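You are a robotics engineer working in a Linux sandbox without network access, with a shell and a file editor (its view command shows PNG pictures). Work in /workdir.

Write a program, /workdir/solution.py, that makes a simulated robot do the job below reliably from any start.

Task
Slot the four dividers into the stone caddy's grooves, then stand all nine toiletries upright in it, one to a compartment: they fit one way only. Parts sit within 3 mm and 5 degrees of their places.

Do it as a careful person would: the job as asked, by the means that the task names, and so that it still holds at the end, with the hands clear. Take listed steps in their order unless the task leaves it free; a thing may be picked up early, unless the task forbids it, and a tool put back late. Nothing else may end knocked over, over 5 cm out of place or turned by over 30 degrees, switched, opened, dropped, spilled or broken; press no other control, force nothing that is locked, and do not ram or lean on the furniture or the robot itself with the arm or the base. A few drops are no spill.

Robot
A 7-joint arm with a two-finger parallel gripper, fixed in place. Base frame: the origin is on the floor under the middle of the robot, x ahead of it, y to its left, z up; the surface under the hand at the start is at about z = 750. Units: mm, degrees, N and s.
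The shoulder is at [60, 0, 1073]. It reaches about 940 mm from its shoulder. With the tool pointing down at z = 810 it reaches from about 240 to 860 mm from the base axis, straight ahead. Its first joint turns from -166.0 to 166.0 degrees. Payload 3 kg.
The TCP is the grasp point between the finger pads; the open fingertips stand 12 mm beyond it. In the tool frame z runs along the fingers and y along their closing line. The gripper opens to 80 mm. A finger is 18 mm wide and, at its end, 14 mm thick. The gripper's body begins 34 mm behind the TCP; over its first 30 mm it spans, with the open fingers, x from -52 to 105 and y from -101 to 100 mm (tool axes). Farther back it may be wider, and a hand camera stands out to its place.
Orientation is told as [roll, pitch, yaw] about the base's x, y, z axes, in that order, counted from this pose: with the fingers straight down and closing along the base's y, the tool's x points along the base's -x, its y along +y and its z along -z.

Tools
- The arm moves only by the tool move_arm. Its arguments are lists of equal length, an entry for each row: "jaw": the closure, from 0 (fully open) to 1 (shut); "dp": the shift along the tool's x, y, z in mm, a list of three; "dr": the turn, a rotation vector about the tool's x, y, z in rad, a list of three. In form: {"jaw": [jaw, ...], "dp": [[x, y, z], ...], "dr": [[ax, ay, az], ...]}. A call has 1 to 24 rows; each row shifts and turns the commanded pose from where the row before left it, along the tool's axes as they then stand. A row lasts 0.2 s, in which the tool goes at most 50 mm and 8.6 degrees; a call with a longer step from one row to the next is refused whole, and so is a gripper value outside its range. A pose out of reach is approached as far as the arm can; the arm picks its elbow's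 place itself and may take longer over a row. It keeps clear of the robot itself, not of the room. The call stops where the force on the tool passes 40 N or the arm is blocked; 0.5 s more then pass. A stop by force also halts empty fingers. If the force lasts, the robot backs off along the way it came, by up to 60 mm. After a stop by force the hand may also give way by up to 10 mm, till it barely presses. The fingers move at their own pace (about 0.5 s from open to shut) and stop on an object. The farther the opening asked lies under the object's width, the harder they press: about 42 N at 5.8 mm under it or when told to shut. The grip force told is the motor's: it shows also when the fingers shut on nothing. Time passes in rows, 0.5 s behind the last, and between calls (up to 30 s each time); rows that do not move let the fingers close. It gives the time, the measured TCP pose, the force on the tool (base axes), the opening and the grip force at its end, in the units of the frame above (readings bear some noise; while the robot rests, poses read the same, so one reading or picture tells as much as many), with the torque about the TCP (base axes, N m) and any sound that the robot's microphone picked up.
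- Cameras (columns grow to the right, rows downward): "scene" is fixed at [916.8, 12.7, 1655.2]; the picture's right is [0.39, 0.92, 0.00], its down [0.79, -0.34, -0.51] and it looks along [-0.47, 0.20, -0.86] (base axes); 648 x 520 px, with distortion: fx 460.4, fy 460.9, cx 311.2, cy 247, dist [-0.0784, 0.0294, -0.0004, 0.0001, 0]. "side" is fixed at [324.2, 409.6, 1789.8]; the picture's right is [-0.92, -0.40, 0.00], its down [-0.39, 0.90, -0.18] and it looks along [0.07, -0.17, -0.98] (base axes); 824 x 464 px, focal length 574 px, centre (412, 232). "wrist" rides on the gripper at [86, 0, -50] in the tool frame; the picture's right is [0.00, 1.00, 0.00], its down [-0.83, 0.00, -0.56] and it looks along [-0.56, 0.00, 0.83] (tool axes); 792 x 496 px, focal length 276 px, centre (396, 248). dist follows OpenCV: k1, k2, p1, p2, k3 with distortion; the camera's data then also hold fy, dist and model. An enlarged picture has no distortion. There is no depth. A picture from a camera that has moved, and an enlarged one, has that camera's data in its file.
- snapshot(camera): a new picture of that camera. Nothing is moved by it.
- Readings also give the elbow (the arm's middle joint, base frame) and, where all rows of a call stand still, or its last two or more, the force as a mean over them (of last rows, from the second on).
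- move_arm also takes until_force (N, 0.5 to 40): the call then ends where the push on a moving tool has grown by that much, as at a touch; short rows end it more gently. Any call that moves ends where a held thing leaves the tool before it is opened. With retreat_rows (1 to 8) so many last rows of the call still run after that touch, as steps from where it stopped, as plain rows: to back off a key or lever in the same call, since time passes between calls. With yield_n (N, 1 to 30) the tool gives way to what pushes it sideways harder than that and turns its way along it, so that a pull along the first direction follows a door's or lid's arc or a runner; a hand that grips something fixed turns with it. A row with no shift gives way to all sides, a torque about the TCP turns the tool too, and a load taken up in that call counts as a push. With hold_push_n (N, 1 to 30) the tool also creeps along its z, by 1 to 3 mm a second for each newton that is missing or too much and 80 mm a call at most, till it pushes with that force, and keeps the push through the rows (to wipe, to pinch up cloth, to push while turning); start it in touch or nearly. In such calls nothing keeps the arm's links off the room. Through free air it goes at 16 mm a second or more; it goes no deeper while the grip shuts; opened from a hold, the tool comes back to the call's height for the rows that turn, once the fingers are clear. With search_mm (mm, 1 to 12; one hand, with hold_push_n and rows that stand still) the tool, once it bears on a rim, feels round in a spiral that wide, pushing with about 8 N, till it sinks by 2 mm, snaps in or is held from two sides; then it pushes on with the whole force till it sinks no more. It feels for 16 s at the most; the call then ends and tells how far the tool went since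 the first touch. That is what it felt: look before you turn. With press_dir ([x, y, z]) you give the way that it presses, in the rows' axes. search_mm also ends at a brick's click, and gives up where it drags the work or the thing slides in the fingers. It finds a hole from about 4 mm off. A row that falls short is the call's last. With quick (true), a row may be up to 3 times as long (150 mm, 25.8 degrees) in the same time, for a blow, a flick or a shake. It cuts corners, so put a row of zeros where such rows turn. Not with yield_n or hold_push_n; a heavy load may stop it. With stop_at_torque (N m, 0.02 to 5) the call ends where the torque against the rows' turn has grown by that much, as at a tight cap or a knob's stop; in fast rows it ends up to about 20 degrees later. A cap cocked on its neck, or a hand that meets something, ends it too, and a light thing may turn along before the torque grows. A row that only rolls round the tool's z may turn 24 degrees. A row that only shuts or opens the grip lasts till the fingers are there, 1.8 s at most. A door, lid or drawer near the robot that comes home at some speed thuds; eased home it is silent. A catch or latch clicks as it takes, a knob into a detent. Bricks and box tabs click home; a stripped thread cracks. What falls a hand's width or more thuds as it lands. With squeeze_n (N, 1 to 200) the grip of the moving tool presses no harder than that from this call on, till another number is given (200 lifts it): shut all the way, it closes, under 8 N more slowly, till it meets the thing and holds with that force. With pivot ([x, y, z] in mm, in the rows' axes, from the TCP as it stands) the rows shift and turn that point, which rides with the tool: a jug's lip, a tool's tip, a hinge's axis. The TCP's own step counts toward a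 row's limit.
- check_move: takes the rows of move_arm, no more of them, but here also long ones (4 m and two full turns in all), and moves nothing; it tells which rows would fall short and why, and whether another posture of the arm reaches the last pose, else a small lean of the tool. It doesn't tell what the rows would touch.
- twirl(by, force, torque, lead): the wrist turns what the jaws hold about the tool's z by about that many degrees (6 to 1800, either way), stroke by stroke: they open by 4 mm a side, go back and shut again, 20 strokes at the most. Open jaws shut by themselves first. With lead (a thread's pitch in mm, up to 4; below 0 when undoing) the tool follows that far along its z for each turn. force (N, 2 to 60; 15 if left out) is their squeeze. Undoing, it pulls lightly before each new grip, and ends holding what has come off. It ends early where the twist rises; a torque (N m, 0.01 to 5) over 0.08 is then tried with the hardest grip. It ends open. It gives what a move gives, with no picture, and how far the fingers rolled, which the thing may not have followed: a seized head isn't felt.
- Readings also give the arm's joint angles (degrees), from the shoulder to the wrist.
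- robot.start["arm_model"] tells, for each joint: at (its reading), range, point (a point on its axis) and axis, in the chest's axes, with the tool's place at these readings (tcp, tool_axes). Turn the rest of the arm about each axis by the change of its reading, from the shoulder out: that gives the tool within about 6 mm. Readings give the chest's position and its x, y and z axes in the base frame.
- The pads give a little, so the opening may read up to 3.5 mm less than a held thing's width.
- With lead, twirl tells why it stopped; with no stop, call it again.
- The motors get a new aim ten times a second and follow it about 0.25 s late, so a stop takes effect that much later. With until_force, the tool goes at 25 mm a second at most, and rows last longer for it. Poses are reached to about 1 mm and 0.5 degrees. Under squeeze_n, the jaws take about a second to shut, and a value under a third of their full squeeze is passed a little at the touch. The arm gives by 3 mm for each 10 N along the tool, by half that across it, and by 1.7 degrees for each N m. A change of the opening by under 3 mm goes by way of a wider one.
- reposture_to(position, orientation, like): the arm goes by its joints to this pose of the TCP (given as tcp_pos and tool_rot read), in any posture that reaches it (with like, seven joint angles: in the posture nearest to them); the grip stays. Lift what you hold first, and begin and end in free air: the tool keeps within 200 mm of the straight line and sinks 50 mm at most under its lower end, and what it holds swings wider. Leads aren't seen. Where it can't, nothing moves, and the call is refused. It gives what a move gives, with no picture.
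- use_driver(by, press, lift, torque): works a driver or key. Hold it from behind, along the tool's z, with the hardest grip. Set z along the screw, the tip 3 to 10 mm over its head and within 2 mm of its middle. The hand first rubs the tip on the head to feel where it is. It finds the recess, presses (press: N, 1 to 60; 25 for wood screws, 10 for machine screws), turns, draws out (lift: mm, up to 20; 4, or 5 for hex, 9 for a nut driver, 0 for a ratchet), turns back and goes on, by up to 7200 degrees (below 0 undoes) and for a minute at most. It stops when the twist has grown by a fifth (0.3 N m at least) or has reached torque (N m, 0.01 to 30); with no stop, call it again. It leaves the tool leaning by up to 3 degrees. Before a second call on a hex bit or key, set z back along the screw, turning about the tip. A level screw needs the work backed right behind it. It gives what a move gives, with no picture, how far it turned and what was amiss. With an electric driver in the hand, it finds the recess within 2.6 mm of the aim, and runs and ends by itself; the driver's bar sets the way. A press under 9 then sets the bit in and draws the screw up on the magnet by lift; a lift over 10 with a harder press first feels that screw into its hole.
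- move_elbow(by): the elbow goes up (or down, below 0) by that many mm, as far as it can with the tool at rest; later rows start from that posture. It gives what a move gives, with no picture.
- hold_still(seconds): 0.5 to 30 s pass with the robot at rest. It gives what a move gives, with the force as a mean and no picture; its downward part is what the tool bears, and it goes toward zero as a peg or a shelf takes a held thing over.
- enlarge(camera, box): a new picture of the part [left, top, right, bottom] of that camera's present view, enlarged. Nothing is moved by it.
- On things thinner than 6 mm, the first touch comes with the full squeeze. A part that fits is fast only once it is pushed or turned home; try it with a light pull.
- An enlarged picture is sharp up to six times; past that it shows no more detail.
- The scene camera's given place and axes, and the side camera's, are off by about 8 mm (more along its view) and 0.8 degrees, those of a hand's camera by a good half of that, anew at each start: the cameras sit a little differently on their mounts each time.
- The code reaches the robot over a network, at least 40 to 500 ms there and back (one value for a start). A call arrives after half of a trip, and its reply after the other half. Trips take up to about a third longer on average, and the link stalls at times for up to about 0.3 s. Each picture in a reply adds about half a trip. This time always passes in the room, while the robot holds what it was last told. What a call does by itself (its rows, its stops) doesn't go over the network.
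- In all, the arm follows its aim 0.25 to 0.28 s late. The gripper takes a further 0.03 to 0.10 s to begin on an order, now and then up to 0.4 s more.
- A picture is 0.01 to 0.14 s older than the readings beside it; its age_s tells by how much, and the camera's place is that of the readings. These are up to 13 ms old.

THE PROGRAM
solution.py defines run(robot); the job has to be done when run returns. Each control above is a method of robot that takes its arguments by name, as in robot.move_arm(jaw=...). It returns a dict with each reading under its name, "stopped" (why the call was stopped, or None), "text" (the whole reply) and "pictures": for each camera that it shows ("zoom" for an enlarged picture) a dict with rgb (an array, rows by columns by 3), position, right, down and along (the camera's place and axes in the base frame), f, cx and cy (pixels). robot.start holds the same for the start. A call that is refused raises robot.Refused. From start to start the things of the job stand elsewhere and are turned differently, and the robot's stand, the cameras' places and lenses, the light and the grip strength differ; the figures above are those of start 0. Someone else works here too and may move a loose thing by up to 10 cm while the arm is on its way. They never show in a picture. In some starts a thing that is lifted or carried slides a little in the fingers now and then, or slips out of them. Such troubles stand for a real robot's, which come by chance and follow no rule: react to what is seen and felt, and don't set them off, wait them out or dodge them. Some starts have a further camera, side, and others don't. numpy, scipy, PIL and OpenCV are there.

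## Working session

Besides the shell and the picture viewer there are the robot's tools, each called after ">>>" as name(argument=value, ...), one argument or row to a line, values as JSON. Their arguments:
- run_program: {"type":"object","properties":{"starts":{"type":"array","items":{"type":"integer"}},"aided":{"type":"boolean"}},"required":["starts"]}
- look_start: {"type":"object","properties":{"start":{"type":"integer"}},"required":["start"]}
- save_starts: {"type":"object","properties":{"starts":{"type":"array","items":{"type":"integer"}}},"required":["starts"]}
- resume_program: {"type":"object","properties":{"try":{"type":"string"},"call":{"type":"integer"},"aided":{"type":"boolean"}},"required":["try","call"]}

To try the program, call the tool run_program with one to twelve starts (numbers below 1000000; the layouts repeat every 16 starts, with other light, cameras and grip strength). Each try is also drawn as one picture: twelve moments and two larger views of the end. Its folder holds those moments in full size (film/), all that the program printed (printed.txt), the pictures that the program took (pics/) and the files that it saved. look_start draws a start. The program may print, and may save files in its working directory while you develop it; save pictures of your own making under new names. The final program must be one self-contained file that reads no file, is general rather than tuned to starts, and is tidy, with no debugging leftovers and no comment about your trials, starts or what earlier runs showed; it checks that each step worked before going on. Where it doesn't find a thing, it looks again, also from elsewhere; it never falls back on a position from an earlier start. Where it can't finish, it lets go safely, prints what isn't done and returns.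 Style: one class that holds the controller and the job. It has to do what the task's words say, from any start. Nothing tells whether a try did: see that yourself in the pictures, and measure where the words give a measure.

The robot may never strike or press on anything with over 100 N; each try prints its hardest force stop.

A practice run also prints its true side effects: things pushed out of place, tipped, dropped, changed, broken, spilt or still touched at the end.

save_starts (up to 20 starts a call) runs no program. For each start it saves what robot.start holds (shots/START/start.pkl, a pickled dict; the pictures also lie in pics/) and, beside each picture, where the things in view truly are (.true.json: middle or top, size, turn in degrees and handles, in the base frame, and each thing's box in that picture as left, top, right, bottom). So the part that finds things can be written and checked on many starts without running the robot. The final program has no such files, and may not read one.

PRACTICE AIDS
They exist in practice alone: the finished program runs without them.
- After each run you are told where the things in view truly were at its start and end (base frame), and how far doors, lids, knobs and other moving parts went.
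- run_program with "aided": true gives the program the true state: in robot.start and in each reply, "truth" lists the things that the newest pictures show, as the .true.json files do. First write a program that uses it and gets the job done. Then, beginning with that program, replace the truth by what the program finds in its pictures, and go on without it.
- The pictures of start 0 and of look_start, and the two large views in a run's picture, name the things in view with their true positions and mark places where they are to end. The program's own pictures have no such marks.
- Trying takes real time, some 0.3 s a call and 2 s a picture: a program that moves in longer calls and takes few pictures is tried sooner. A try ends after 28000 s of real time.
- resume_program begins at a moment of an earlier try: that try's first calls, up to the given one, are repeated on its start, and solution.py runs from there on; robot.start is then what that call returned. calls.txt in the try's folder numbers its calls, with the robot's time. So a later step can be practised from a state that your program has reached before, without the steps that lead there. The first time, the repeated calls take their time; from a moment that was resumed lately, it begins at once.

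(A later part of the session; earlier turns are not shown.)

```bash
cd /workdir; cat src/c_see.py
```

```text
class CaddyJob:
    """The robot's controller, its picture of the table, and the job."""

    def __init__(self, robot):
        self.robot = robot
        self.take_reply(robot.start)
        self.tool = self.tool_as_read()
        self.jaw = 0.0
        self.shoulder = (np.array(robot.start["chest position"], float)
                         + robot.start["arm_model"]["point"][0])
        self.mount = np.eye(4)          # the wrist camera's true pose, from its told pose
        self.stone = np.ones(3)         # the colour of the caddy's rim in that camera
        self.caddy = None
        self.dividers, self.toiletries = make_dividers(), make_toiletries()
        self.things = self.dividers + self.toiletries
        self.racks = []                 # points on the racks that the dividers were found in
        self.held = None                # the thing in the fingers
        self.hold = None                # its pose in the tool's frame

    # ------------------------------------------------------------ looking

    def picture(self, points=None):
        """A picture from the wrist, enlarged round the points if any are given."""
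        if points is None:
            view = make_view(self.robot.snapshot(camera="wrist")["pictures"]["wrist"])
        else:
            wide = make_view(self.robot.start["pictures"]["wrist"])
            wide.camera = self.tool @ WRIST_CAMERA @ self.mount
            pixels = project(wide, points)
            middle = np.clip((pixels.min(0) + pixels.max(0)) / 2, 50, wide.size - 50)
            half = wide.size * np.clip(((np.ptp(pixels, axis=0) + 40) / wide.size).max(), 0.2, 1) / 2
            corner = np.clip(middle - half, 0, wide.size - 2 * half)
            box = [int(value) for value in (*corner, *(corner + 2 * half))]
            view = make_view(self.robot.enlarge(camera="wrist", box=box)["pictures"]["zoom"])
        self.tool = view.told @ inv(WRIST_CAMERA)
        view.hand = [(self.tool, part) for part in fingers(self.width) + PALM[:1]]
        return self.calibrated(view)

    def calibrated(self, view):
        view.camera, view.stone, view.maps = view.told @ self.mount, self.stone, {}
        return view

    def look_from(self, eye, target, heading, points=None):
        """Picture the target from the eye's place, or as near to it as the arm gets."""
        yaw = bearing(target - self.shoulder) + heading
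        ahead = apply(turn("z", -yaw), target - eye)
        tilt = np.clip(25 - np.degrees(np.arctan2(ahead[0], -ahead[2])), -25, 22)
        tool = placed(turn("z", yaw) @ turn("y", tilt) @ DOWN, WRIST_CAMERA[:3, 3], eye)
        self.travel(self.within_reach(tool, EASY_SPAN - 10))
        return self.picture(points)

    def overview(self, forward=-160.0, height=400.0, sweep=(0, -230, 230)):
        """Pictures that cover the board and the table round it."""
        self.set_opening(FULL_OPENING)
        views = []
        for x in sweep:
            eye = apply(self.caddy, (x, forward, height))
            target = apply(self.caddy, (x, forward + 70, 0))
            heading = bearing(self.caddy[:3, 1]) - bearing(target - self.shoulder)
            views.append(self.look_from(eye, target, wrapped(heading)))
        return views

    def fit_caddy(self, view, guess, radius):
        """The caddy as one view shows it within `radius` of a guess: pose, support, matches."""
        rims = [rim_edges(outer) for outer in (False, True)]
        grey = cv2.GaussianBlur(np.log(view.rgb.mean(2) + 10), (0, 0),
                                0.7 * pixels_per_mm(view, guess[:3, 3]))
        slope = np.hypot(*np.gradient(grey))
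        slope = np.minimum(slope, np.percentile(slope, 97))
        slope = cv2.GaussianBlur(slope, (0, 0), pixels_per_mm(view, guess[:3, 3]))
        points = np.vstack([rim[0] for rim in rims])[::4]
        grid = np.arange(-radius, radius + 1, 2.0)
        offsets, best = lattice(grid, grid, [0]), (-1, None)
        for yaw in np.linspace(-radius / 5, radius / 5, 7):
            for rise in (-8, 0, 8):
                pose = guess @ shift(0, 0, rise) @ turn("z", yaw)
                fit = sample(slope, project(view, apply(pose, points) + offsets[:, None])).mean(1)
                if fit.max() > best[0]:
                    best = fit.max(), shift(offsets[fit.argmax()]) @ pose

        def matcher(pose, reach):
            matches = []
            for points, directions in rims if reach > 1 else rims[:1]:
                points, eye = apply(pose, points), view.camera[:3, 3]
                normals = unit(np.cross(directions @ pose[:3, :3].T, points - eye))
                clear = ~screened(eye, points, view.hand, 3.0)
                pixels = max(2, round(reach * pixels_per_mm(view, pose[:3, 3])))
                matches.append(match_edges(view, points[clear], normals[clear], pixels))
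            return matches

        return fit_pose(matcher, best[1], apply(best[1], (0, 0, RIM)), np.eye(3),
                        (9, 9, 9, 1, 1, 5), (4, 3, 2, 1, 0.6))

    def calibrate(self, sightings):
        """Solve for the caddy's pose and the camera's mount from (pose, matches) of many views."""
        guess, drift = self.caddy, np.zeros(10)
        prior = np.diag(np.array([6, 6, 8, 0.6, 0.6, 0.6, 50, 50, 50, 10.0]) ** -2)
        for scale in (50, 20, 5, 2, 1, 0.7, 0.7, 0.7):
            rows = []
            for pose, match in sightings:
                camera = self.calibrated(match.view).camera
                points = apply(self.caddy @ inv(pose), match.points)
                miss, gradient = misses(match, points)
                swing = np.radians(np.cross(points - camera[:3, 3], gradient))
                twist = np.radians(np.cross(points - self.caddy[:3, 3], gradient))
                rows.append(np.c_[miss, -gradient @ camera[:3, :3], -swing @ camera[:3, :3],
                                  gradient, twist[:, 2]])
            rows = np.vstack(rows)
            drift += robust_step(rows[:, 0], rows[:, 1:], scale, drift, prior)
            self.mount = shift(drift[:3]) @ spin(drift[3:6])
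            self.caddy = shift(drift[6:9]) @ guess @ turn("z", drift[9])
        return np.median(np.abs(rows[:, 0]))

    def find_caddy(self):
        """Locate the caddy, and calibrate the wrist camera on it.  Tells if that worked."""
        views = [make_view(picture) for picture in self.robot.start["pictures"].values()]
        for attempt in range(6):
            self.mount, self.caddy = np.eye(4), board_guesses(views)[attempt % 3]
            views.append(self.overview(sweep=(0,))[0])
            if self.study_caddy(views[-1]):
                return True
        return False

    def study_caddy(self, wide):
        pose, support, matches = max(
            (self.fit_caddy(wide, self.caddy @ turn("z", yaw), 40) for yaw in (0, 180)),
            key=lambda fit: fit[1])
        if support < 0.6:
            return False
        self.caddy = (shift(*pose[:2, 3], TABLE_Z + BOARD_THICKNESS)
                      @ turn("z", bearing(pose[:3, 0])))
        sightings = [(pose, matches[0])]
        rim = apply(self.caddy, rim_edges(True)[0])
        target = apply(self.caddy, (0, 0, RIM))
        facing = bearing(target - self.shoulder)
        for heading, back, height in ((-80, 130, 190), (-75, 10, 250), (0, 150, 170),
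                                      (0, 20, 240), (80, 130, 190), (85, 10, 250)):
            eye = target + apply(turn("z", facing + heading), (-back, 0, height))
            view = self.look_from(eye, target, heading, rim)
            pose, support, matches = self.fit_caddy(view, self.caddy, 20)
            if support > 0.55:
                sightings.append((pose, matches[0]))
        if len(sightings) < 5 or self.calibrate(sightings) > 0.6:
            return False
        band = apply(self.caddy, rim_edges(True)[0] * (0.96, 0.96, 1))
        self.stone = np.median(sample(wide.rgb, project(self.calibrated(wide), band)), 0)
        return True

    def ground(self, points):
        """The height of the table, the board or the caddy's floor under each point."""
        local = apply(inv(self.caddy), points)[..., :2]
        on_board = (np.abs(local - BOARD_MIDDLE) < BOARD_HALF).all(-1)
        in_caddy = (np.abs(local) < OUTER_HALF).all(-1)
        return self.caddy[2, 3] + np.where(in_caddy, FLOOR, np.where(on_board, 0, -BOARD_THICKNESS))

    def screens(self, view, thing):
        """What may hide a thing in a view, as (pose, solid)."""
        return (view.hand + [(self.caddy, wall) for wall in CADDY_WALLS]
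                + [(other.pose, part) for other in self.things
                   if other is not thing and other.pose is not None for part in other.parts])

    def fit_thing(self, thing, pose, views, spread, reaches, frame=None):
        """Fit a thing's outline; `spread` is in the base's axes, or about the given frame."""
        screens = [self.screens(view, thing) for view in views]

        def matcher(pose, reach):
            matches = []
            for view, around in zip(views, screens):
                scale = pixels_per_mm(view, pose[:3, 3])
                for part, points, normals in visible_outlines(view, thing, pose,
                                                              max(1.0, 3 / scale), around):
                    if len(points):
                        matches.append(match_edges(view, points, normals,
                                                   max(2, round(reach * scale)), part.colour))
            return matches

        if frame is None:
            frame = shift(apply(pose, thing.parts[0].mid))
        return fit_pose(matcher, pose, frame[:3, 3], frame[:3, :3], spread, reaches)[:2]

    def agreement(self, thing, poses, views, offsets=np.zeros((1, 3)), careful=True):
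        """How well the views show the thing, from 0 to 1, for each pose (rows) and offset.

        Also returns the length of outline in sight.  If `careful`, other things may hide it.
        """
        total, count = np.zeros((2, len(poses), len(offsets)))
        for view in views:
            around = self.screens(view, thing) if careful else []
            for row, pose in enumerate(poses):
                for part, points, normals in visible_outlines(view, thing, pose, 5.0, around):
                    if len(points):
                        marks, seen = outline_marks(view, part, points + offsets[:, None], normals)
                        weight = 1.0 if part is thing.parts[0] else 0.6
                        total[row] += weight * marks.sum(1)
                        count[row] += weight * seen.sum(1)
        return total / (count + 3), 5.0 * count

    def best_fit(self, thing, poses, views, offsets, spread, frame=None):
        """Try the poses with each of the offsets, and refine the best: (merit, pose)."""
        marks = self.agreement(thing, poses, views, offsets, careful=False)[0]
        fits = []
        for row in np.argsort(-marks.max(1))[:3]:
            pose = shift(offsets[marks[row].argmax()]) @ poses[row]
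            pose, support = self.fit_thing(thing, pose, views, spread, (5, 4, 3, 2, 1), frame)
            fits.append((self.agreement(thing, [pose], views)[0].item() * support, pose))
        return max(fits, key=lambda fit: fit[0])

    def colour_map(self, thing, views, height, step):
        """Cells at a height over the ground, and how well they all show the thing's colour."""
        axes = [np.arange(*span, step) for span in SEARCH_AREA.T]
        cells = apply(self.caddy, lattice(*axes, [0]))
        cells[:, 2] = self.ground(cells) + height
        total, count = np.zeros((2, len(cells)), np.float32)
        for view in views:
            strength = likeness(view, thing.parts[0].colour)
            if thing.parts[0].colour == "white":
                strength = strength * ramp(balanced(view).min(2), 0.8, 1.5).astype(np.float32)
            pixels = project(view, cells)
            others = [screen for screen in self.screens(view, thing) if screen[0] is not self.caddy]
            seen = sample(uncovered(view, others), pixels)
            total += seen * sample(strength, pixels)
            count += seen
        return cells, ((total / np.maximum(count, 1.5)) ** 2).reshape(len(axes[0]), -1)

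    def likely_poses(self, thing, views):
        """Sets of poses, standing and then lying, at blobs of a toiletry's colour and size."""
        body, step = thing.parts[0], 4.0
        rests = [(np.eye(4), 10 if thing.round else 180)]
        rests += [(turn("x", 90) @ turn("z", roll), 360 if len(thing.parts) > 1 else 180)
                  for roll in ((0,) if thing.round else (0, 90))]
        disc = cv2.getStructuringElement(cv2.MORPH_ELLIPSE, [int(3.2 * norm(body.half[:2]) / step) | 1] * 2)
        maps = []
        for rest, _ in rests:
            cells, blobs = self.colour_map(thing, views, np.abs(rest[2, :3]) @ body.half, step)
            blobs = cv2.morphologyEx(blobs, cv2.MORPH_TOPHAT, disc)
            maps.append((cells, cv2.GaussianBlur(blobs, (0, 0), 0.6 * body.half[:2].mean() / step).ravel()))
        for _ in range(4):
            for (rest, turns), (cells, merit) in zip(rests, maps):
                spot = cells[merit.argmax()]
                if merit.max() > 0.04:
                    yield [placed(turn("z", yaw) @ rest, body.mid, spot) for yaw in range(0, turns, 10)]
                merit[norm(cells[:, :2] - spot[:2], axis=1) < 30] = 0

    def find_toiletry(self, thing, views):
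        best = (0.0, None)
        for count, poses in enumerate(self.likely_poses(thing, views)):
            fit = self.best_fit(thing, poses, views, square(18), (8, 8, 4, 4, 4, 15))
            best = max(best, fit, key=lambda fit: fit[0])
            if best[0] > (0.7 if count < 2 else 0.45):
                break
        if best[0] > 0.33:
            thing.pose = best[1]
            thing.way_known = len(thing.parts) > 1 or abs(thing.pose[2, 2]) > 0.8
        return best[0]

    def wooden_strips(self, views, height, width):
        """Frames at the middle of strips of wood of a divider's length, with x along them."""
        step, sought = 2.0, next(thing for thing in self.dividers if thing.pose is None)
        cells, wood = self.colour_map(sought, views, height, step)
        local = lattice(np.arange(-56, 57) * step, np.arange(-56, 57) * step, [0])
        merit, way = np.zeros((2, *wood.shape), np.float32)
        for yaw in np.arange(0, 180, 2.0):
            along, across = np.abs(apply(turn("z", -yaw), local)[:, :2].T)
            inside = (along < 68) & (across < width / 2)
            beside = (along < 68) & (np.abs(across - width / 2 - 10) < 2)
            beyond = (np.abs(along - 98) < 12) & (across < width / 2)
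            kernel = inside / inside.sum() - beside / beside.sum() - beyond / beyond.sum()
            response = cv2.filter2D(wood, -1, kernel.reshape(113, 113).astype(np.float32))
            way[response > merit] = yaw
            merit = np.maximum(merit, response)
        merit, way = merit.ravel(), way.ravel() + bearing(self.caddy[:3, 0])
        for _ in range(7):
            best = merit.argmax()
            if merit[best] < 0.2:
                return
            strip = shift(cells[best]) @ turn("z", way[best])
            yield strip
            merit[(np.abs(apply(inv(strip), cells)[:, :2]) < (90, width / 2 + 12)).all(1)] = 0

    def find_dividers(self, views):
        """Look closely at each strip of wood, till no divider is missing."""
        if all(thing.pose is not None for thing in self.dividers):
            return
        for strip in self.wooden_strips(views, DIVIDER_HEIGHT - 1, DIVIDER_THICKNESS):
            self.study_divider(strip @ shift(0, 0, 1 - DIVIDER_HEIGHT), views)
            if all(thing.pose is not None for thing in self.dividers):
                return

    def study_divider(self, guess, views):
        """Tell which of the missing dividers, if any, is near the guess, and which way round."""
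        middle = apply(guess, (0, 0, DIVIDER_HEIGHT / 2))
        corners = apply(guess, lattice((-105, 105), (-15, 15), (0, DIVIDER_HEIGHT)))
        side = unit(np.cross(UP, guess[:3, 0]))
        side *= np.sign(side @ (middle - self.shoulder))
        for direction in (side, -side):
            heading = bearing(side) - bearing(middle - self.shoulder)
            close = [self.look_from(middle + 105 * direction + 215 * UP, middle, heading, corners)]
            if self.identify_divider(guess, close, views):
                return

    def identify_divider(self, guess, close, views):
        offsets = lattice(np.arange(-24, 25, 2.0), (-3, 0, 3), [0]) @ guess[:3, :3].T
        readings = []
        for thing in {thing.name: thing for thing in self.dividers if thing.pose is None}.values():
            pose = self.best_fit(thing, [guess], close, offsets, (4, 4, 1, 1, 1, 3))[1]
            pose, support = self.fit_thing(thing, pose, close + views, (3, 3, 2, 2, 2, 2), (2, 1))
            if support * self.agreement(thing, [pose], close)[0].item() > 0.3:
                for flip in (np.eye(4), turn("x", 180), turn("y", 180), turn("z", 180)):
                    way = pose @ placed(flip, thing.parts[0].mid, thing.parts[0].mid)
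                    readings.append((notch_marks(close[0], thing, way), thing, way))
        readings.sort(key=lambda reading: -reading[0])
        if not readings or readings[0][0] < readings[1][0] + 0.2:
            return False
        _, thing, pose = readings[0]
        thing.pose, thing.way_known = pose, True
        if len(self.racks) < len(self.dividers) and not self.seated(thing):
            self.racks.append(apply(guess @ shift(apply(inv(guess), pose[:3, 3]) * (1, 1, 0)), RACK_SKIN))
        return True

    def study_label(self, thing):
        """Tell the top of a carton or jar from its foot: their print is off the middle."""
        middle = apply(thing.pose, thing.parts[0].mid)
        facing = bearing(middle - self.shoulder)
        area, height = 0, 0
        for heading, side in ((0, 1), (0, -1), (-80, 1), (-80, -1), (80, 1), (80, -1)):
            eye = middle + apply(turn("z", facing + heading), (side * 140, 0, 200))
            view = self.look_from(eye, middle, heading, apply(thing.pose, thing.skin))
            area, height = max((area, height), print_on(view, thing, self.screens(view, thing)))
            if area > 250:
                break
        if area > 50:
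            if (height > thing.height / 2) == thing.round:
                thing.pose = thing.pose @ shift(0, 0, thing.height) @ turn("x", 180)
            thing.way_known = True

    def levelled(self, thing, pose):
        """The pose made to rest flat on the ground, or None if it isn't near to that."""
        up = pose[2, :3]
        if thing.round and abs(up[2]) < 0.7:
            face = unit(up * (1, 1, 0))
        else:
            face = np.sign(up) * (np.abs(up) == np.abs(up).max())
        middle, lean = apply(pose, thing.parts[0].mid), angle_between(face, up)
        level = spin(unit(np.cross(pose[:3, :3] @ face, UP)) * lean) @ pose
        level = placed(level, thing.parts[0].mid, middle)
        gap = apply(level, thing.skin)[:, 2].min() - self.ground(middle)
        return raised(level, -gap) if lean < 3.5 and abs(gap) < 4 else None

    def refit(self, thing, views, radius):
        """Seek a resting thing within `radius` of its pose: (merit, pose)."""
        merit, pose = self.best_fit(thing, [thing.pose], views, square(radius), (4, 4, 2, 2, 2, 5))
        level = self.levelled(thing, pose)
        if level is not None:
            pose = self.fit_thing(thing, level, views, (3, 3, 0.1, 0.05, 0.05, 4), (2, 1))[0]
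        return merit, pose

    def in_sight(self, thing, views):
        """The share of a thing's outline that the best of the views shows."""
        whole = 4 * np.sort(thing.parts[0].half)[1:].sum()
        return max(self.agreement(thing, [thing.pose], [view])[1].item() for view in views) / whole

    def survey(self):
        """Look over the table: confirm the things that are known, and search for the others."""
        views = []
        for forward, height in ((-160, 400), (20, 380), (-90, 270)):
            views += self.overview(forward, height)
            for thing in self.things:
                if thing.pose is not None and self.in_sight(thing, views) > 0.3:
                    merit, pose = self.refit(thing, views, 6)
                    thing.pose = pose if merit > 0.25 else None
            for thing in reversed(self.toiletries):
                if thing.pose is None:
                    self.find_toiletry(thing, views)
            self.find_dividers(views)
            if all(thing.pose is not None for thing in self.things):
                return

    def review(self, thing):
        """Look again at a thing from above it.  Tells if it and its neighbours are as thought."""
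        views, was = [self.picture()], apply(thing.pose, thing.parts[0].mid)
        merit, pose = self.refit(thing, views, 12)
        thing.pose = pose if merit > 0.3 else None
        for other in self.things:
            if (other is not thing and other.pose is not None and not other.doubted
                    and norm(other.pose[:3, 3] - was) < 280 and not self.seated(other)
                    and self.in_sight(other, views) > 0.5 and self.refit(other, views, 3)[0] < 0.2):
                other.pose, other.doubted = None, True
                return False
        return thing.pose is not None and norm(apply(pose, thing.parts[0].mid) - was) < 4

    def measure_hold(self, resting=False):
        """See how the held thing sits in the fingers, in which it may have slid or swung."""
        thing = self.held
        views = [self.picture(apply(self.tool @ self.hold, thing.skin))]
        spread = (1.5, 0.7, 0.3, 0.4, 0.3, 1) if resting else (0.7, 0.5, 0.7, 0.4, 0.5, 1)
        pose, support = self.fit_thing(thing, self.tool @ self.hold, views, spread,
                                       (3, 2, 1, 0.6), self.tool)
        merit = support * self.agreement(thing, [pose], views)[0].item()
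        if not resting:
            swung = [self.tool @ turn("y", pitch) @ self.hold for pitch in range(-30, 31, 3)]
            slides = square(18, 2)[:, [0, 2, 1]] @ self.tool[:3, :3].T
            other = self.best_fit(thing, swung, views, slides, (2, 0.5, 2, 0.5, 2, 2), self.tool)
            self.debug = (merit, other[0], (inv(self.tool) @ other[1] - self.hold)[:3, 3], turn_of(inv(self.tool) @ other[1] @ inv(self.hold)))
            if other[0] > merit + 0.12:
                merit, pose = other
        if merit > 0.2:
            self.hold, thing.pose = inv(self.tool) @ pose, pose
        return merit
```

```bash
cd /workdir; cat src/d_plan.py
```

```text
    # ------------------------------------------------------------ moving

    def take_reply(self, reply):
        self.reply = reply
        self.width, self.force = reply["width"], np.array(reply["force"], float)

    def tool_as_read(self):
        pose = shift(self.reply["tcp_pos"])
        pose[:3, :3] = Rotation.from_euler("xyz", self.reply["tool_rot"], degrees=True).as_matrix()
        return pose @ DOWN

    def set_opening(self, opening):
        jaw = float(np.clip(1 - opening / FULL_OPENING, 0, 1))
        if jaw != self.jaw:
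            self.jaw = jaw
            self.take_reply(self.robot.move_arm(jaw=[jaw] * 2, dp=[[0, 0, 0]] * 2, dr=[[0, 0, 0]] * 2))

    def follow(self, poses, step=40.0, **guard):
        """Move the tool through the poses.  Returns False if a guarded move met something."""
        path = [self.tool]
        for pose in poses:
            start = path[-1]
            stride, swing = pose[:3, 3] - start[:3, 3], turn_of(inv(start) @ pose)
            count = int(np.ceil(max(norm(stride) / step, norm(swing) / 8.3) - 1e-3))
            path += [shift(stride * k / count) @ start @ spin(swing * k / count)
                     for k in range(1, count + 1)]
        if len(path) > 1 and not guard:
            path += path[-1:] * 3       # rows that stand still, in which the arm catches up
        for first in range(0, len(path) - 1, 24):
            stretch = path[first:first + 25]
            rows = [inv(a) @ b for a, b in zip(stretch, stretch[1:])]
            self.take_reply(self.robot.move_arm(
                jaw=[self.jaw] * len(rows), dp=[row[:3, 3].tolist() for row in rows],
                dr=[np.radians(turn_of(row)).tolist() for row in rows], **guard))
            error = inv(stretch[-1]) @ self.tool_as_read()
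            astray = norm(error[:3, 3]) > 12 or norm(turn_of(error)) > 5
            self.tool = self.tool_as_read() if self.reply["stopped"] or astray else stretch[-1]
            self.check_grip()
            if self.reply["stopped"] and guard:
                return False
            if self.reply["stopped"] or astray:
                raise RuntimeError(f"the arm didn't get there ({self.reply['stopped']})")
        return True

    def check_grip(self):
        if self.held is not None:
            thing = self.held
            thing.pose = self.tool @ self.hold
            if self.width < 0.45 * 2 * min(part.half.min() for part in thing.parts):
                self.held, thing.pose, thing.dropped = None, None, True
                raise RuntimeError(f"the {thing.name} slipped out of the fingers")

    def posture(self, tools):
        """With the elbow up: the wrist's distance from the shoulder, the last joint's angle, and
        whether the joints keep within their ranges."""
        along, across = tools[..., :3, 2], tools[..., :3, 1]
        hub = tools[..., :3, 3] - TOOL_LENGTH * along - self.shoulder
        hinge = unit(np.cross(UP, hub))
        for _ in range(5):
            wrist = hub - WRIST_OFFSET * unit(np.cross(along, hinge))
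            span, ahead = norm(wrist, axis=-1), unit(wrist * (1, 1, 0))
            reach = np.clip(span, 100, FULL_SPAN)
            upper, lower = (np.degrees(np.arccos((reach ** 2 + near ** 2 - far ** 2) / (2 * reach * near)))
                            for near, far in ((UPPER_ARM, FOREARM), (FOREARM, UPPER_ARM)))
            slope = 90 - angle_between(unit(wrist), UP)
            pitch = np.radians(slope - lower - FOREARM_BEND)[..., None]
            forearm, side = ahead * np.cos(pitch) + UP * np.sin(pitch), np.cross(UP, ahead)
            hinge = unit(np.cross(forearm, along))
            sense = np.sign(np.sum(hinge * side, -1) + 0.3)
            hinge = hinge * sense[..., None]
        roll = wrapped(45 + np.degrees(np.arctan2(np.sum(np.cross(hinge, across) * along, -1),
                                                  np.sum(hinge * across, -1)))) - 45
        bend, swivel = sense * angle_between(forearm, along), angle_between(hinge, side)
        able = ((span < FULL_SPAN) & (roll > ROLL_RANGE[0]) & (roll < ROLL_RANGE[1])
                & (90 - slope - upper - UPPER_ARM_BEND < 96)
                & (upper + lower + UPPER_ARM_BEND + FOREARM_BEND < 168)
                & (bend > -22) & (swivel < 50 + 50 * ramp(bend, 10, 35)))
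        return span, roll, able

    def within_reach(self, tool, span):
        """The pose drawn toward the robot till it is within reach and in the hand's area."""
        for _ in range(3):
            excess = max(self.posture(tool)[0] - span, 0)
            tool = shift(1.1 * excess * unit((self.shoulder - tool[:3, 3]) * (1, 1, 0))) @ tool
        corners = apply(inv(self.caddy) @ tool, PALM_SKIN)[:, :2]
        inward = (np.maximum(HAND_AREA[0] - corners.min(0), 0)
                  + np.minimum(HAND_AREA[1] - corners.max(0), 0))
        return shift(self.caddy[:3, :2] @ inward) @ tool

    def way_across(self, goal):
        """Poses from the tool's to the goal, turning the way round that the last joint allows."""
        ends = self.tool, goal
        twists = [twist_of(end) for end in ends]
        swings = [turn_of(turn("z", -twist) @ end @ DOWN) for twist, end in zip(twists, ends)]
        azimuths = [bearing(end[:3, 3] - self.shoulder) for end in ends]
        allowed = azimuths[1] - azimuths[0] - self.posture(goal)[1] + self.reply["joint angles"][6]
        sweep = allowed + wrapped(twists[1] - twists[0] - allowed)
        stride, swing = goal[:3, 3] - self.tool[:3, 3], swings[1] - swings[0]
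        count = int(max(norm(stride) / 36, np.hypot(sweep, norm(swing)) / 7.5)) + 1
        between = []
        for part in np.arange(1, count) / count:
            lean = 1 - ramp(abs(sweep), 15, 60) * ramp(abs(part - 0.5), 0.5, 0.25)
            between.append(shift(self.tool[:3, 3] + part * stride) @ turn("z", twists[0] + part * sweep)
                           @ spin(lean * (swings[0] + part * swing)) @ DOWN)
        span = max(EASY_SPAN, *self.posture(np.array(ends))[0])
        return [self.tool] + [self.within_reach(pose, span) for pose in between] + [goal]

    def safe_level(self, path):
        """The height for the TCP along a path.  The empty hand keeps above all that may stand in
        its way; a load is carried low, just over the things that it passes."""
        points = hand_skin(self.width)
        if self.held is None:
            return self.caddy[2, 3] + SAFE_HEIGHT - min((points @ pose[2, :3]).min() for pose in path)
        points, step = np.vstack([points, apply(self.hold, self.held.skin)]), 5.0

        def cells(spots):
            return tuple(np.clip(apply(inv(self.caddy), spots)[:, :2] / step + 150, 0, 299).astype(int).T)

        tops = np.vstack([self.obstacles(self.held).points]
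                         + [apply(self.caddy, skin(part)) for part in KEEP_OUT])
        heights = np.full((300, 300), self.caddy[2, 3] + 14, np.float32)
        np.maximum.at(heights, cells(tops), tops[:, 2])
        heights = cv2.dilate(heights, cv2.getStructuringElement(cv2.MORPH_ELLIPSE, (9, 9)))
        return 14 + max((heights[cells(apply(pose, points))] - points @ pose[2, :3]).max()
                        for pose in path)

    def travel(self, goal):
        """Rise, and go across to the goal or to the lowest safe pose above it."""
        start, path = self.tool, self.way_across(goal)
        level = self.safe_level(path)
        path = [raised(pose, max(level - pose[2, 3], 0)) for pose in path]
        rise = path[0][2, 3] - self.tool[2, 3]
        if rise > 2:
            self.follow([raised(self.tool, height) for height in (3, 8, 15, 23, 32, 45, 65)
                         if height < rise] + path[:1], 25)
        if goal is not start:
            self.follow(path[1:])

    # ------------------------------------------------------------ planning

    def seated(self, thing):
        """Whether a thing is known to be in its place in the caddy."""
        if thing.pose is None or thing is self.held or not thing.way_known:
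            return False
        errors = inv(self.caddy @ thing.seats) @ thing.pose
        if thing.round:
            askew = angle_between(errors[:, :3, 2], UP)
        else:
            askew = Rotation.from_matrix(errors[:, :3, :3]).magnitude() * 180 / np.pi
        return bool(((norm(errors[:, :3, 3], axis=1) < 3.2) & (askew < 4.5)).any())

    def free_seats(self, thing):
        seats = self.caddy @ thing.seats
        for other in self.dividers:
            if other is not thing and other.name == thing.name and self.seated(other):
                seats = seats[norm(seats[:, :3, 3] - other.pose[:3, 3], axis=1) > 10]
        return seats

    def obstacles(self, thing):
        """Points on everything but the thing; `owners` index `loose` for toiletries to be had."""
        others = [other for other in self.things if other is not thing and other.pose is not None]
        loose = [other for other in others if not other.notches and not self.seated(other)]
        fixed = [other for other in others if all(other is not each for each in loose)]
        clouds = [np.vstack([apply(self.caddy, CADDY_SKIN), *self.racks]
                            + [apply(other.pose, other.skin) for other in fixed])]
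        clouds += [apply(other.pose, other.skin) for other in loose]
        owners = np.repeat(np.arange(-1, len(loose)), [len(cloud) for cloud in clouds])
        return Record(points=np.vstack(clouds), owners=owners, loose=loose)

    def effort(self, tools, steepest):
        """What tool poses cost the arm; infinite where it can't take them."""
        span, _, able = self.posture(tools)
        tilt = angle_between(tools[..., :3, 2], -UP)
        cost = (tilt / 16) ** 2 + 12 * ramp(span, EASY_SPAN - 15, FULL_SPAN) ** 2
        return np.where(able & (tilt < steepest), cost, np.inf)

    def crowding(self, tool, opening, obstacles):
        """What it costs to lower the hand to a pose, and the loose toiletries that are in its way."""
        points = apply(tool, hand_skin(opening))
        local = apply(inv(self.caddy), points)
        if ((points[:, 2] - self.ground(points)).min() < 2.5 or gaps(KEEP_OUT, local).min() < 5
                or (local[:, :2] < HAND_AREA[0]).any() or (local[:, :2] > HAND_AREA[1]).any()):
            return np.inf, []
        near = apply(inv(tool), obstacles.points)
        close = (np.abs(near - (30, 0, -120)) < (100, 118, 146)).all(1)
        room, owners = gaps(fingers(opening) + PALM, near[close]), obstacles.owners[close]
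        fixed, loose = (room[which].min(initial=99) for which in (owners < 0, owners >= 0))
        if fixed < 1.5:
            return np.inf, []
        blockers = [obstacles.loose[owner] for owner in np.unique(owners[(room < 5) & (owners >= 0)])]
        return 6 * ramp(fixed, 6, 1.5) + 6 * ramp(loose, 16, 5) + 100 * len(blockers), blockers

    def grips(self, thing):
        """The ways to take hold of a thing where it is: tool poses, widths and costs."""
        axes = thing.pose[:3, :3].T
        vertical = np.abs(axes[:, 2]).argmax()
        top = axes[vertical] * np.sign(axes[vertical, 2])
        pitches = [turn("y", pitch) @ shift(0, 0, -short) for pitch, short in PITCHES]
        tools, widths, costs = [], [], []
        for part in thing.parts:
            depths = (4,) if thing.notches else (2, 7, 12)
            rises = [(part.half[vertical] - depth, 0.015 * (12 - depth) ** 2) for depth in depths]
            if part.round and vertical == 2:
                lines = [(thing.pose[:3, :3] @ turn("z", yaw)[:3, 0], 2 * part.half[0], 0)
                         for yaw in range(0, 180, 15)]
            elif part.round:
                top, rises = UP, [(0, 0.0), (4, 0.3), (8, 1.0)]
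                lines = [(unit(np.cross(axes[2], UP)), 2 * part.half[0], part.half[2])]
            else:
                lines = [(axes[axis], 2 * part.half[axis], part.half[3 - axis - vertical])
                         for axis in range(3) if axis != vertical]
            for line, width, half_length in lines:
                if width + PICK_SLACK > FULL_OPENING:
                    continue
                extent = max(half_length - 14, 0) // 7
                for closing in (line, -line):
                    frame, under = np.eye(4), unit(closing * closing[2] - UP)
                    frame[:3, :3] = np.c_[np.cross(closing, under), closing, under]
                    for aside in 7 * np.arange(-extent, extent + 1):
                        for rise, cost in rises:
                            point = apply(thing.pose, part.mid) + aside * unit(np.cross(closing, top)) + rise * top
                            tools += [shift(point) @ frame @ pitch for pitch in pitches]
                            widths += [width] * len(pitches)
                            costs += [cost + (aside / 25) ** 2 + short / 2 for _, short in PITCHES]
        tools = np.array(tools)
        costs = costs + self.effort(tools, 58)
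        able = np.isfinite(costs)
        return tools[able], np.array(widths)[able], costs[able]

    def best_move(self, thing, grips, targets, prices, steepest):
        """The cheapest grip and target, with the toiletries in the way; None if there is none."""
        tools, widths, costs = grips
        if not len(tools) or not len(targets):
            return None
        holds = inv(tools) @ thing.pose
        places = targets @ inv(holds)[:, None]
        totals = costs[:, None] + prices + self.effort(places, steepest)
        totals += np.abs(self.posture(places)[1] - self.posture(tools)[1][:, None]) / 300
        obstacles, known, best, least = self.obstacles(thing), {}, None, np.inf
        for row in np.argsort(totals.min(1)):
            if totals[row].min() >= least:
                break
            opening, picking = widths[row] + RELEASE_SLACK, (0, [])
            if thing is not self.held:
                if gaps(fingers(opening) + PALM, apply(holds[row], thing.skin)).min() < 1.9:
                    continue
                picking = self.crowding(tools[row], widths[row] + PICK_SLACK, obstacles)
            for column in np.argsort(totals[row]):
                cost, place = totals[row, column] + picking[0], places[row, column]
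                if cost >= least:
                    break
                key = (opening, *np.round(place[:3] * (30, 30, 30, 1)).ravel())
                if key not in known:
                    known[key] = self.crowding(place, opening, obstacles)
                if cost + known[key][0] < least:
                    least = cost + known[key][0]
                    best = Record(thing=thing, hold=holds[row], width=widths[row], cost=least,
                                  target=targets[column], blockers=picking[1] + known[key][1])
        return best

    def spare_poses(self, thing, rest, shunned):
        """Poses for a thing, turned from `rest` about the vertical, at the best free spots, and
        their prices.  A thing that is in the way has to go well clear of the `shunned` points."""
        middle = np.array([0, 0, thing.height / 2])
        shape = apply(rest, thing.skin) - apply(rest, middle)
        radius = norm(shape[:, :2], axis=1).max()
        local = lattice(*[np.arange(low + radius, high - radius, 8) for low, high in SPARE_AREA.T], [0])
        off_edge = np.abs((np.abs(local[:, :2] - BOARD_MIDDLE) - BOARD_HALF).max(1))
        off_caddy = (np.abs(local[:, :2]) - OUTER_HALF).max(1)
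        spots = apply(self.caddy, local)
        spots[:, 2] = self.ground(spots) - shape[:, 2].min()
        room = KDTree(self.obstacles(thing).points[:, :2]).query(spots[:, :2])[0] - radius
        prices = (8 * ramp(room, 110, 15) ** 2 + norm(spots - thing.pose[:3, 3], axis=1) / 200
                  + 8 * ramp(norm((spots - self.shoulder)[:, :2], axis=1), 620, 800)
                  + 4 * ramp(local[:, 1] - radius, -140, -190))
        prices[(room < 15) | (off_edge < radius + 4) | (gaps(KEEP_OUT, local) < radius + 20)
               | (off_caddy < radius + (110 if len(shunned) else 15))] = np.inf
        for point in shunned:
            prices[norm((spots - point)[:, :2], axis=1) < 125 + radius] = np.inf
        poses, chosen = [], []
        while len(poses) < 180 and np.isfinite(prices.min()):
            spot = spots[prices.argmin()]
            poses += [placed(turn("z", yaw) @ rest, middle, spot) for yaw in range(0, 360, 30)]
            chosen += [prices.min()] * 12
            prices[norm(spots - spot, axis=1) < 50] = np.inf
        return np.array(poses), np.array(chosen)

    def relaying(self, thing, grips, shunned):
        """A move that lays a lying thing where the hand has room to stand it up."""
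        rolls = [turn("x", 90) @ turn("z", roll) for roll in range(0, 360, 15 if thing.round else 90)]
        poses, prices = self.spare_poses(thing, max(rolls, key=lambda rest: rest[2, :3] @ thing.pose[2, :3]), shunned)
        obstacles = self.obstacles(thing)
        for index, pose in enumerate(poses if not len(shunned) else ()):
            tool = (shift(apply(pose, (0, 0, thing.height - 12)) + 8 * UP)
                    @ turn("z", bearing(pose[:3, 2])) @ turn("y", 45) @ DOWN)
            prices[index] += self.effort(tool, 58) + self.crowding(tool, 60, obstacles)[0]
            if norm(pose[:3] - thing.pose[:3]) < 20:
                prices[index] = np.inf
        return self.best_move(thing, grips, poses, prices + 40, 58)

    def plan(self, thing, grips, shunned=()):
        """A move into the caddy.  Failing that, or if there are points to shun, one that stands
        the thing at a spare spot, or that lays it down better."""
        if thing.way_known and not len(shunned):
            move = self.best_move(thing, grips, self.free_seats(thing), 0, 32)
            if move is not None:
                return move
        moves = [self.best_move(thing, grips, *self.spare_poses(thing, np.eye(4), shunned), 58)]
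        if abs(thing.pose[2, 2]) < 0.5 and not thing.notches and (not moves[0] or moves[0].cost > 40):
            moves.append(self.relaying(thing, grips, shunned))
        return min(filter(None, moves), key=lambda move: move.cost, default=None)

    def next_move(self, thing, shunned=(), depth=3):
        """The move that brings a thing on, or first one that clears the way for it."""
        move = self.plan(thing, self.grips(thing), shunned)
        if move is None or not move.blockers:
            return move
        shunned = [*shunned, thing.pose[:3, 3], move.target[:3, 3]]
        for blocker in move.blockers if depth else ():
            clearing = self.next_move(blocker, shunned, depth - 1)
            if clearing is not None:
                return clearing
        return None
```

```bash
cd /workdir; cat src/e_job.py; cat dev_tail.py; cat rec.py
```

```text
    # ------------------------------------------------------------ handling

    def pick_up(self, move):
        """Take hold of a thing.  Returns False if a last look shows that something has changed."""
        thing = move.thing
        self.set_opening(FULL_OPENING)
        self.travel(thing.pose @ inv(move.hold))
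        if not self.review(thing):
            return False
        tool = thing.pose @ inv(move.hold)
        self.set_opening(move.width + PICK_SLACK)
        self.follow([raised(tool, self.tool[2, 3] - tool[2, 3])])
        if not self.follow([tool], 15, until_force=6):
            raise RuntimeError(f"the hand met something on its way down to the {thing.name}")
        self.set_opening(0)
        if abs(self.width - move.width + 1) > 3:
            raise RuntimeError(f"the fingers didn't close on the {thing.name}")
        self.held, self.hold = thing, move.hold
        self.measure_hold(resting=True)
        return True

    def line_up(self, target, height):
        """Bring the held thing to a height over its target, by the camera's exact pose."""
        thing = self.held
        goal = raised(target, height)
        if thing.round:
            goal = goal @ turn("z", turn_of(inv(goal) @ thing.pose)[2])
        if not self.follow([goal @ inv(self.hold)], 10, until_force=6):
            return False
        self.picture(goal[None, :3, 3])
        thing.pose = self.tool @ self.hold
        if norm(turn_of(inv(goal) @ thing.pose)) < 0.8:
            goal = placed(thing.pose, (0, 0, 0), goal[:3, 3])
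        return self.follow([goal @ inv(self.hold)], 10, until_force=6)

    def lower(self, target):
        """Lower the held thing till it stands.  Returns how far above its target it stopped."""
        for _ in range(6):
            height = self.held.pose[2, 3] - target[2, 3]
            free = self.follow([raised(self.tool, -height - 1.5)], 4, until_force=10)
            left = self.held.pose[2, 3] - target[2, 3]
            sideways = (self.force - self.idle_force) * (1, 1, 0)
            if free or left < 1.0 or (height - left < 1.0 and norm(sideways) < 1.5):
                break
            self.follow([shift(0.15 * sideways) @ self.tool])
        return left

    def set_down(self, move):
        """Carry the held thing to its target and let go of it there."""
        thing = self.held
        for attempt in range(5):
            self.travel(move.target @ inv(self.hold))
            self.measure_hold()
            slid = inv(move.hold) @ self.hold
            if norm(apply(move.hold @ inv(self.hold), (0, 0, 0))) > 3 or norm(turn_of(slid)) > 4:
                move = self.plan(thing, (self.tool[None], [move.width], np.zeros(1)))
                if move is None or move.blockers:
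                    raise RuntimeError(f"the {thing.name} has shifted too far in the fingers")
                continue
            in_caddy = move.target[2, 3] > self.caddy[2, 3] + FLOOR / 2
            entry = RIM - FLOOR + 4 if in_caddy else 8
            above = raised(move.target, thing.pose[2, 3] - move.target[2, 3])
            self.follow([above @ inv(self.hold)])
            if not self.line_up(move.target, entry):
                continue
            self.idle_force = self.force
            if self.lower(move.target) < 4:
                self.let_go(move.target)
                return
        raise RuntimeError(f"the {thing.name} doesn't go into its place")

    def let_go(self, pose):
        """Open the fingers a little, rise, and see where the thing has come to rest."""
        thing, self.held = self.held, None
        thing.pose = pose
        roomy = self.crowding(self.tool, self.width + 2 * RELEASE_SLACK, self.obstacles(thing))[0] < 4
        self.set_opening(self.width + 0.7 + RELEASE_SLACK * (2 if roomy else 1))
        self.travel(self.tool)
        self.set_opening(FULL_OPENING)
        merit, pose = self.refit(thing, [self.picture(apply(pose, thing.skin))], 3)
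        thing.pose = pose if merit > 0.2 else None
        for other in self.things:
            other.doubted = False

    def recover(self):
        """After a setback: put down what is held, and get the hand clear."""
        if self.held is not None:
            thing = self.held
            move = self.plan(thing, (self.tool[None], [self.width], np.zeros(1)), [self.caddy[:3, 3]])
            if move is not None and not move.blockers:
                self.travel(move.target @ inv(self.hold))
            lowest = apply(self.held.pose, thing.skin)[:, 2].min()
            self.follow([raised(self.tool, TABLE_Z - lowest - 5)], 5, until_force=5)
            self.let_go(thing.pose)
        else:
            self.set_opening(max(self.width + RELEASE_SLACK, FULL_OPENING * (1 - self.jaw)))
            self.travel(self.tool)

    # ------------------------------------------------------------ the job

    def put_away(self, thing):
        """Work on a thing till it is seen in its place.  Tells if it got there."""
        lost = 0
        for _ in range(14):
            try:
                if sum(other.pose is None for other in self.things) > lost:
                    self.survey()
                    lost = sum(other.pose is None for other in self.things)
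                if thing.pose is None or self.seated(thing):
                    break
                if not thing.way_known and not thing.notches:
                    self.study_label(thing)
                move = self.next_move(thing)
                if move is None:
                    print(f"There is no way to move the {thing.name}.")
                    break
                if self.pick_up(move):
                    self.set_down(move)
            except RuntimeError as setback:
                print(f"Setback: {setback}.")
                self.recover()
                self.survey()
        return self.seated(thing)

    def run(self):
        if not self.find_caddy():
            print("Not done: the caddy wasn't found.")
            return
        for _ in range(3):
            if all(self.put_away(thing) for thing in self.dividers):
                for thing in self.toiletries:
                    self.put_away(thing)
            self.survey()
            if all(self.seated(thing) for thing in self.things):
                print("Done: four dividers and nine toiletries are in the caddy.")
                return
        print("Not in the caddy:", ", ".join(t.name for t in self.things if not self.seated(t)))


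def run(robot):
    CaddyJob(robot).run()


# ================= development only =================
import sys, pickle, time, os, traceback
np.set_printoptions(precision=1, suppress=True, linewidth=200)
def pack(o):
    o = dict(o)
    if 'pictures' in o:
        o['pictures'] = {k: dict(p, rgb=cv2.imencode('.png', np.asarray(p['rgb']))[1]) for k, p in o['pictures'].items()}
    return o
def unpack(o):
    o = dict(o)
    if 'pictures' in o:
        o['pictures'] = {k: dict(p, rgb=cv2.imdecode(p['rgb'], 1)) for k, p in o['pictures'].items()}
    return o
class Proxy:
    def __init__(s, robot, replay=None, upto=0):
        s.robot = robot; s.n = 0; s.pics = 0; s.truth = None; s.old = []; s.t = 0; s.upto = upto
        if replay:
            with open(replay, 'rb') as f:
                while True:
                    try: s.old.append(pickle.load(f))
                    except Exception: break
        s.start = unpack(s.old[0][2]) if replay else robot.start
        s.Refused = robot.Refused if robot else ValueError
        s.f = open('rec.pkl', 'wb') if robot else None
        s.save('start', {}, s.start)
    def save(s, name, k, o):
        if s.f: pickle.dump((name, k, pack(o)), s.f); s.f.flush()
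    def __getattr__(s, name):
        def call(**k):
            s.n += 1
            if s.n <= s.upto:
                if s.n >= len(s.old) or s.old[s.n][0] != name: raise SystemExit('replay diverged at %d %s' % (s.n, name))
                o = unpack(s.old[s.n][2])
            else: o = getattr(s.robot, name)(**k)
            s.save(name, k, o); s.t = o.get('time', s.t)
            if o.get('pictures'): s.pics += 1; s.truth = o.get('truth', s.truth)
            if o.get('stopped'): print('   #%d STOP' % s.n, str(o['stopped']).replace('the force on the tool changed by as much as was asked','touch').split('; the comm')[0][:150], 'F', o.get('force'), 'w', o.get('width'))
            if 'sound' in o and o['sound']: print('   #%d SOUND' % s.n, o['sound'])
            return o
        return call
class Dev(CaddyJob):
    def loc(s, th, pose=None):
        pose = th.pose if pose is None else pose
        if pose is None: return 'None'
        m = apply(pose, (0, 0, th.height / 2)); l = inv(s.caddy) @ pose
        txt = '%s tilt %.1f yaw %.1f' % (l[:3, 3], angle_between(pose[:3, 2], UP), bearing(l[:3, 0]))
        T = s.robot.truth; T = T['things'] if isinstance(T, dict) else T
        c = [t for t in T or [] if t['name'] == th.name]
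        if c:
            t = min(c, key=lambda t: norm(m - t['centre'])); txt += ' ERR %s ttilt %s' % (m - t['centre'], t['tilt'])
        return txt
    def say(s, *a): print('#%d p%d t%.0f' % (s.robot.n, s.robot.pics, s.robot.t), *a, flush=True)
    def calibrate(s, S):
        r = super().calibrate(S); s.say('calib', len(S), '%.2f' % r, s.mount[:3, 3], s.caddy[:3, 3], '%.2f' % bearing(s.caddy[:3, 0])); return r
    def survey(s):
        s.quiet = []; super().survey(); s.say('survey', ' '.join(s.quiet)); s.quiet = None
        for th in s.things:
            if not s.seated(th): print('     ', th.name, s.loc(th))
    quiet = None
    def find_toiletry(s, th, views, *a):
        m = super().find_toiletry(th, views, *a)
        if s.quiet is not None: s.quiet.append('F:%s=%.2f' % (th.name[:4], m))
        return m
    def refit(s, th, views, radius):
        m, p = super().refit(th, views, radius)
        if s.quiet is not None: s.quiet.append('%s=%.2f' % (th.name[:4], m))
        elif radius > 3 or m < 0.4 or s.seated(th): s.say('  refit', th.name, '%.2f' % m, s.loc(th, p))
        return m, p
    def pick_up(s, m):
        a, b = m.thing.pose @ inv(m.hold), m.target @ inv(m.hold)
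        s.say('MOVE', m.thing.name, 'to', apply(inv(s.caddy), m.target[:3, 3]), 'cost %.1f tilt %.0f/%.0f w %.0f' % (m.cost, angle_between(a[:3, 2], -UP), angle_between(b[:3, 2], -UP), m.width), 'tcp', inv(m.hold)[:3, 3])
        return super().pick_up(m)
    def measure_hold(s, **k):
        old = s.hold; s.debug = None; m = super().measure_hold(**k)
        s.say('  hold %.2f' % m, 'd', (s.hold - old)[:3, 3], turn_of(s.hold @ inv(old)), 'w', s.width, s.loc(s.held).split('yaw')[-1], '| %.2f %.2f %s %s' % s.debug if s.debug else ''); return m
    def lower(s, t):
        r = super().lower(t); s.say('  lower left %.1f' % r, 'F', s.force - s.idle_force, 'T', s.reply['ft_torque']); return r
    def study_label(s, th):
        super().study_label(th); s.say('label', th.name, th.way_known, s.loc(th))
def run(robot):
    out = sys.stdout; sys.stdout = open('out.txt', 'w', buffering=1); t0 = time.time()
    resume = open('/workdir/resume.txt').read().split() if os.path.exists('/workdir/resume.txt') else None
    p = Proxy(robot, *((resume[0], int(resume[1])) if resume else ()))
    try: Dev(p).run()
    except BaseException: traceback.print_exc(file=sys.stdout)
    print('calls', p.n, 'pics', p.pics, 'sim', p.t, 'real %.0f cpu %.0f' % (time.time() - t0, time.process_time()))
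    sys.stdout.close(); sys.stdout = out
    L = open('out.txt').read().splitlines()
    print('\n'.join(l[:150] for l in L if l.startswith(('Setback', 'Done', 'Not ', 'There', 'calls', 'Trace')))[-900:])
import pickle,numpy as np,cv2,mont,sys
from solution import *
def load(run):
    L=[]
    with open(f'/workdir/runs/{run}/rec.pkl','rb') as f:
        while True:
            try: L.append(pickle.load(f))
            except Exception: return L
def read(o):
    p=shift(o['tcp_pos']); p[:3,:3]=Rotation.from_euler('xyz',o['tool_rot'],degrees=True).as_matrix(); return p@DOWN
def pic(L,n): return list(unpack(L[n][2])['pictures'].values())[0]
def draw(j,view,th,pose,col=(0,255,0),im=None):
    im=view.rgb.astype(np.uint8).copy() if im is None else im
    if im.mean()<70: im[:]=(255*(im/255.)**0.7).astype(np.uint8)
    for part,pts,nr in visible_outlines(view,th,pose,1.5,j.screens(view,th)):
        for p in project(view,pts): cv2.circle(im,(int(p[0]*8),int(p[1]*8)),6,col,-1,cv2.LINE_AA,3)
    return im
```

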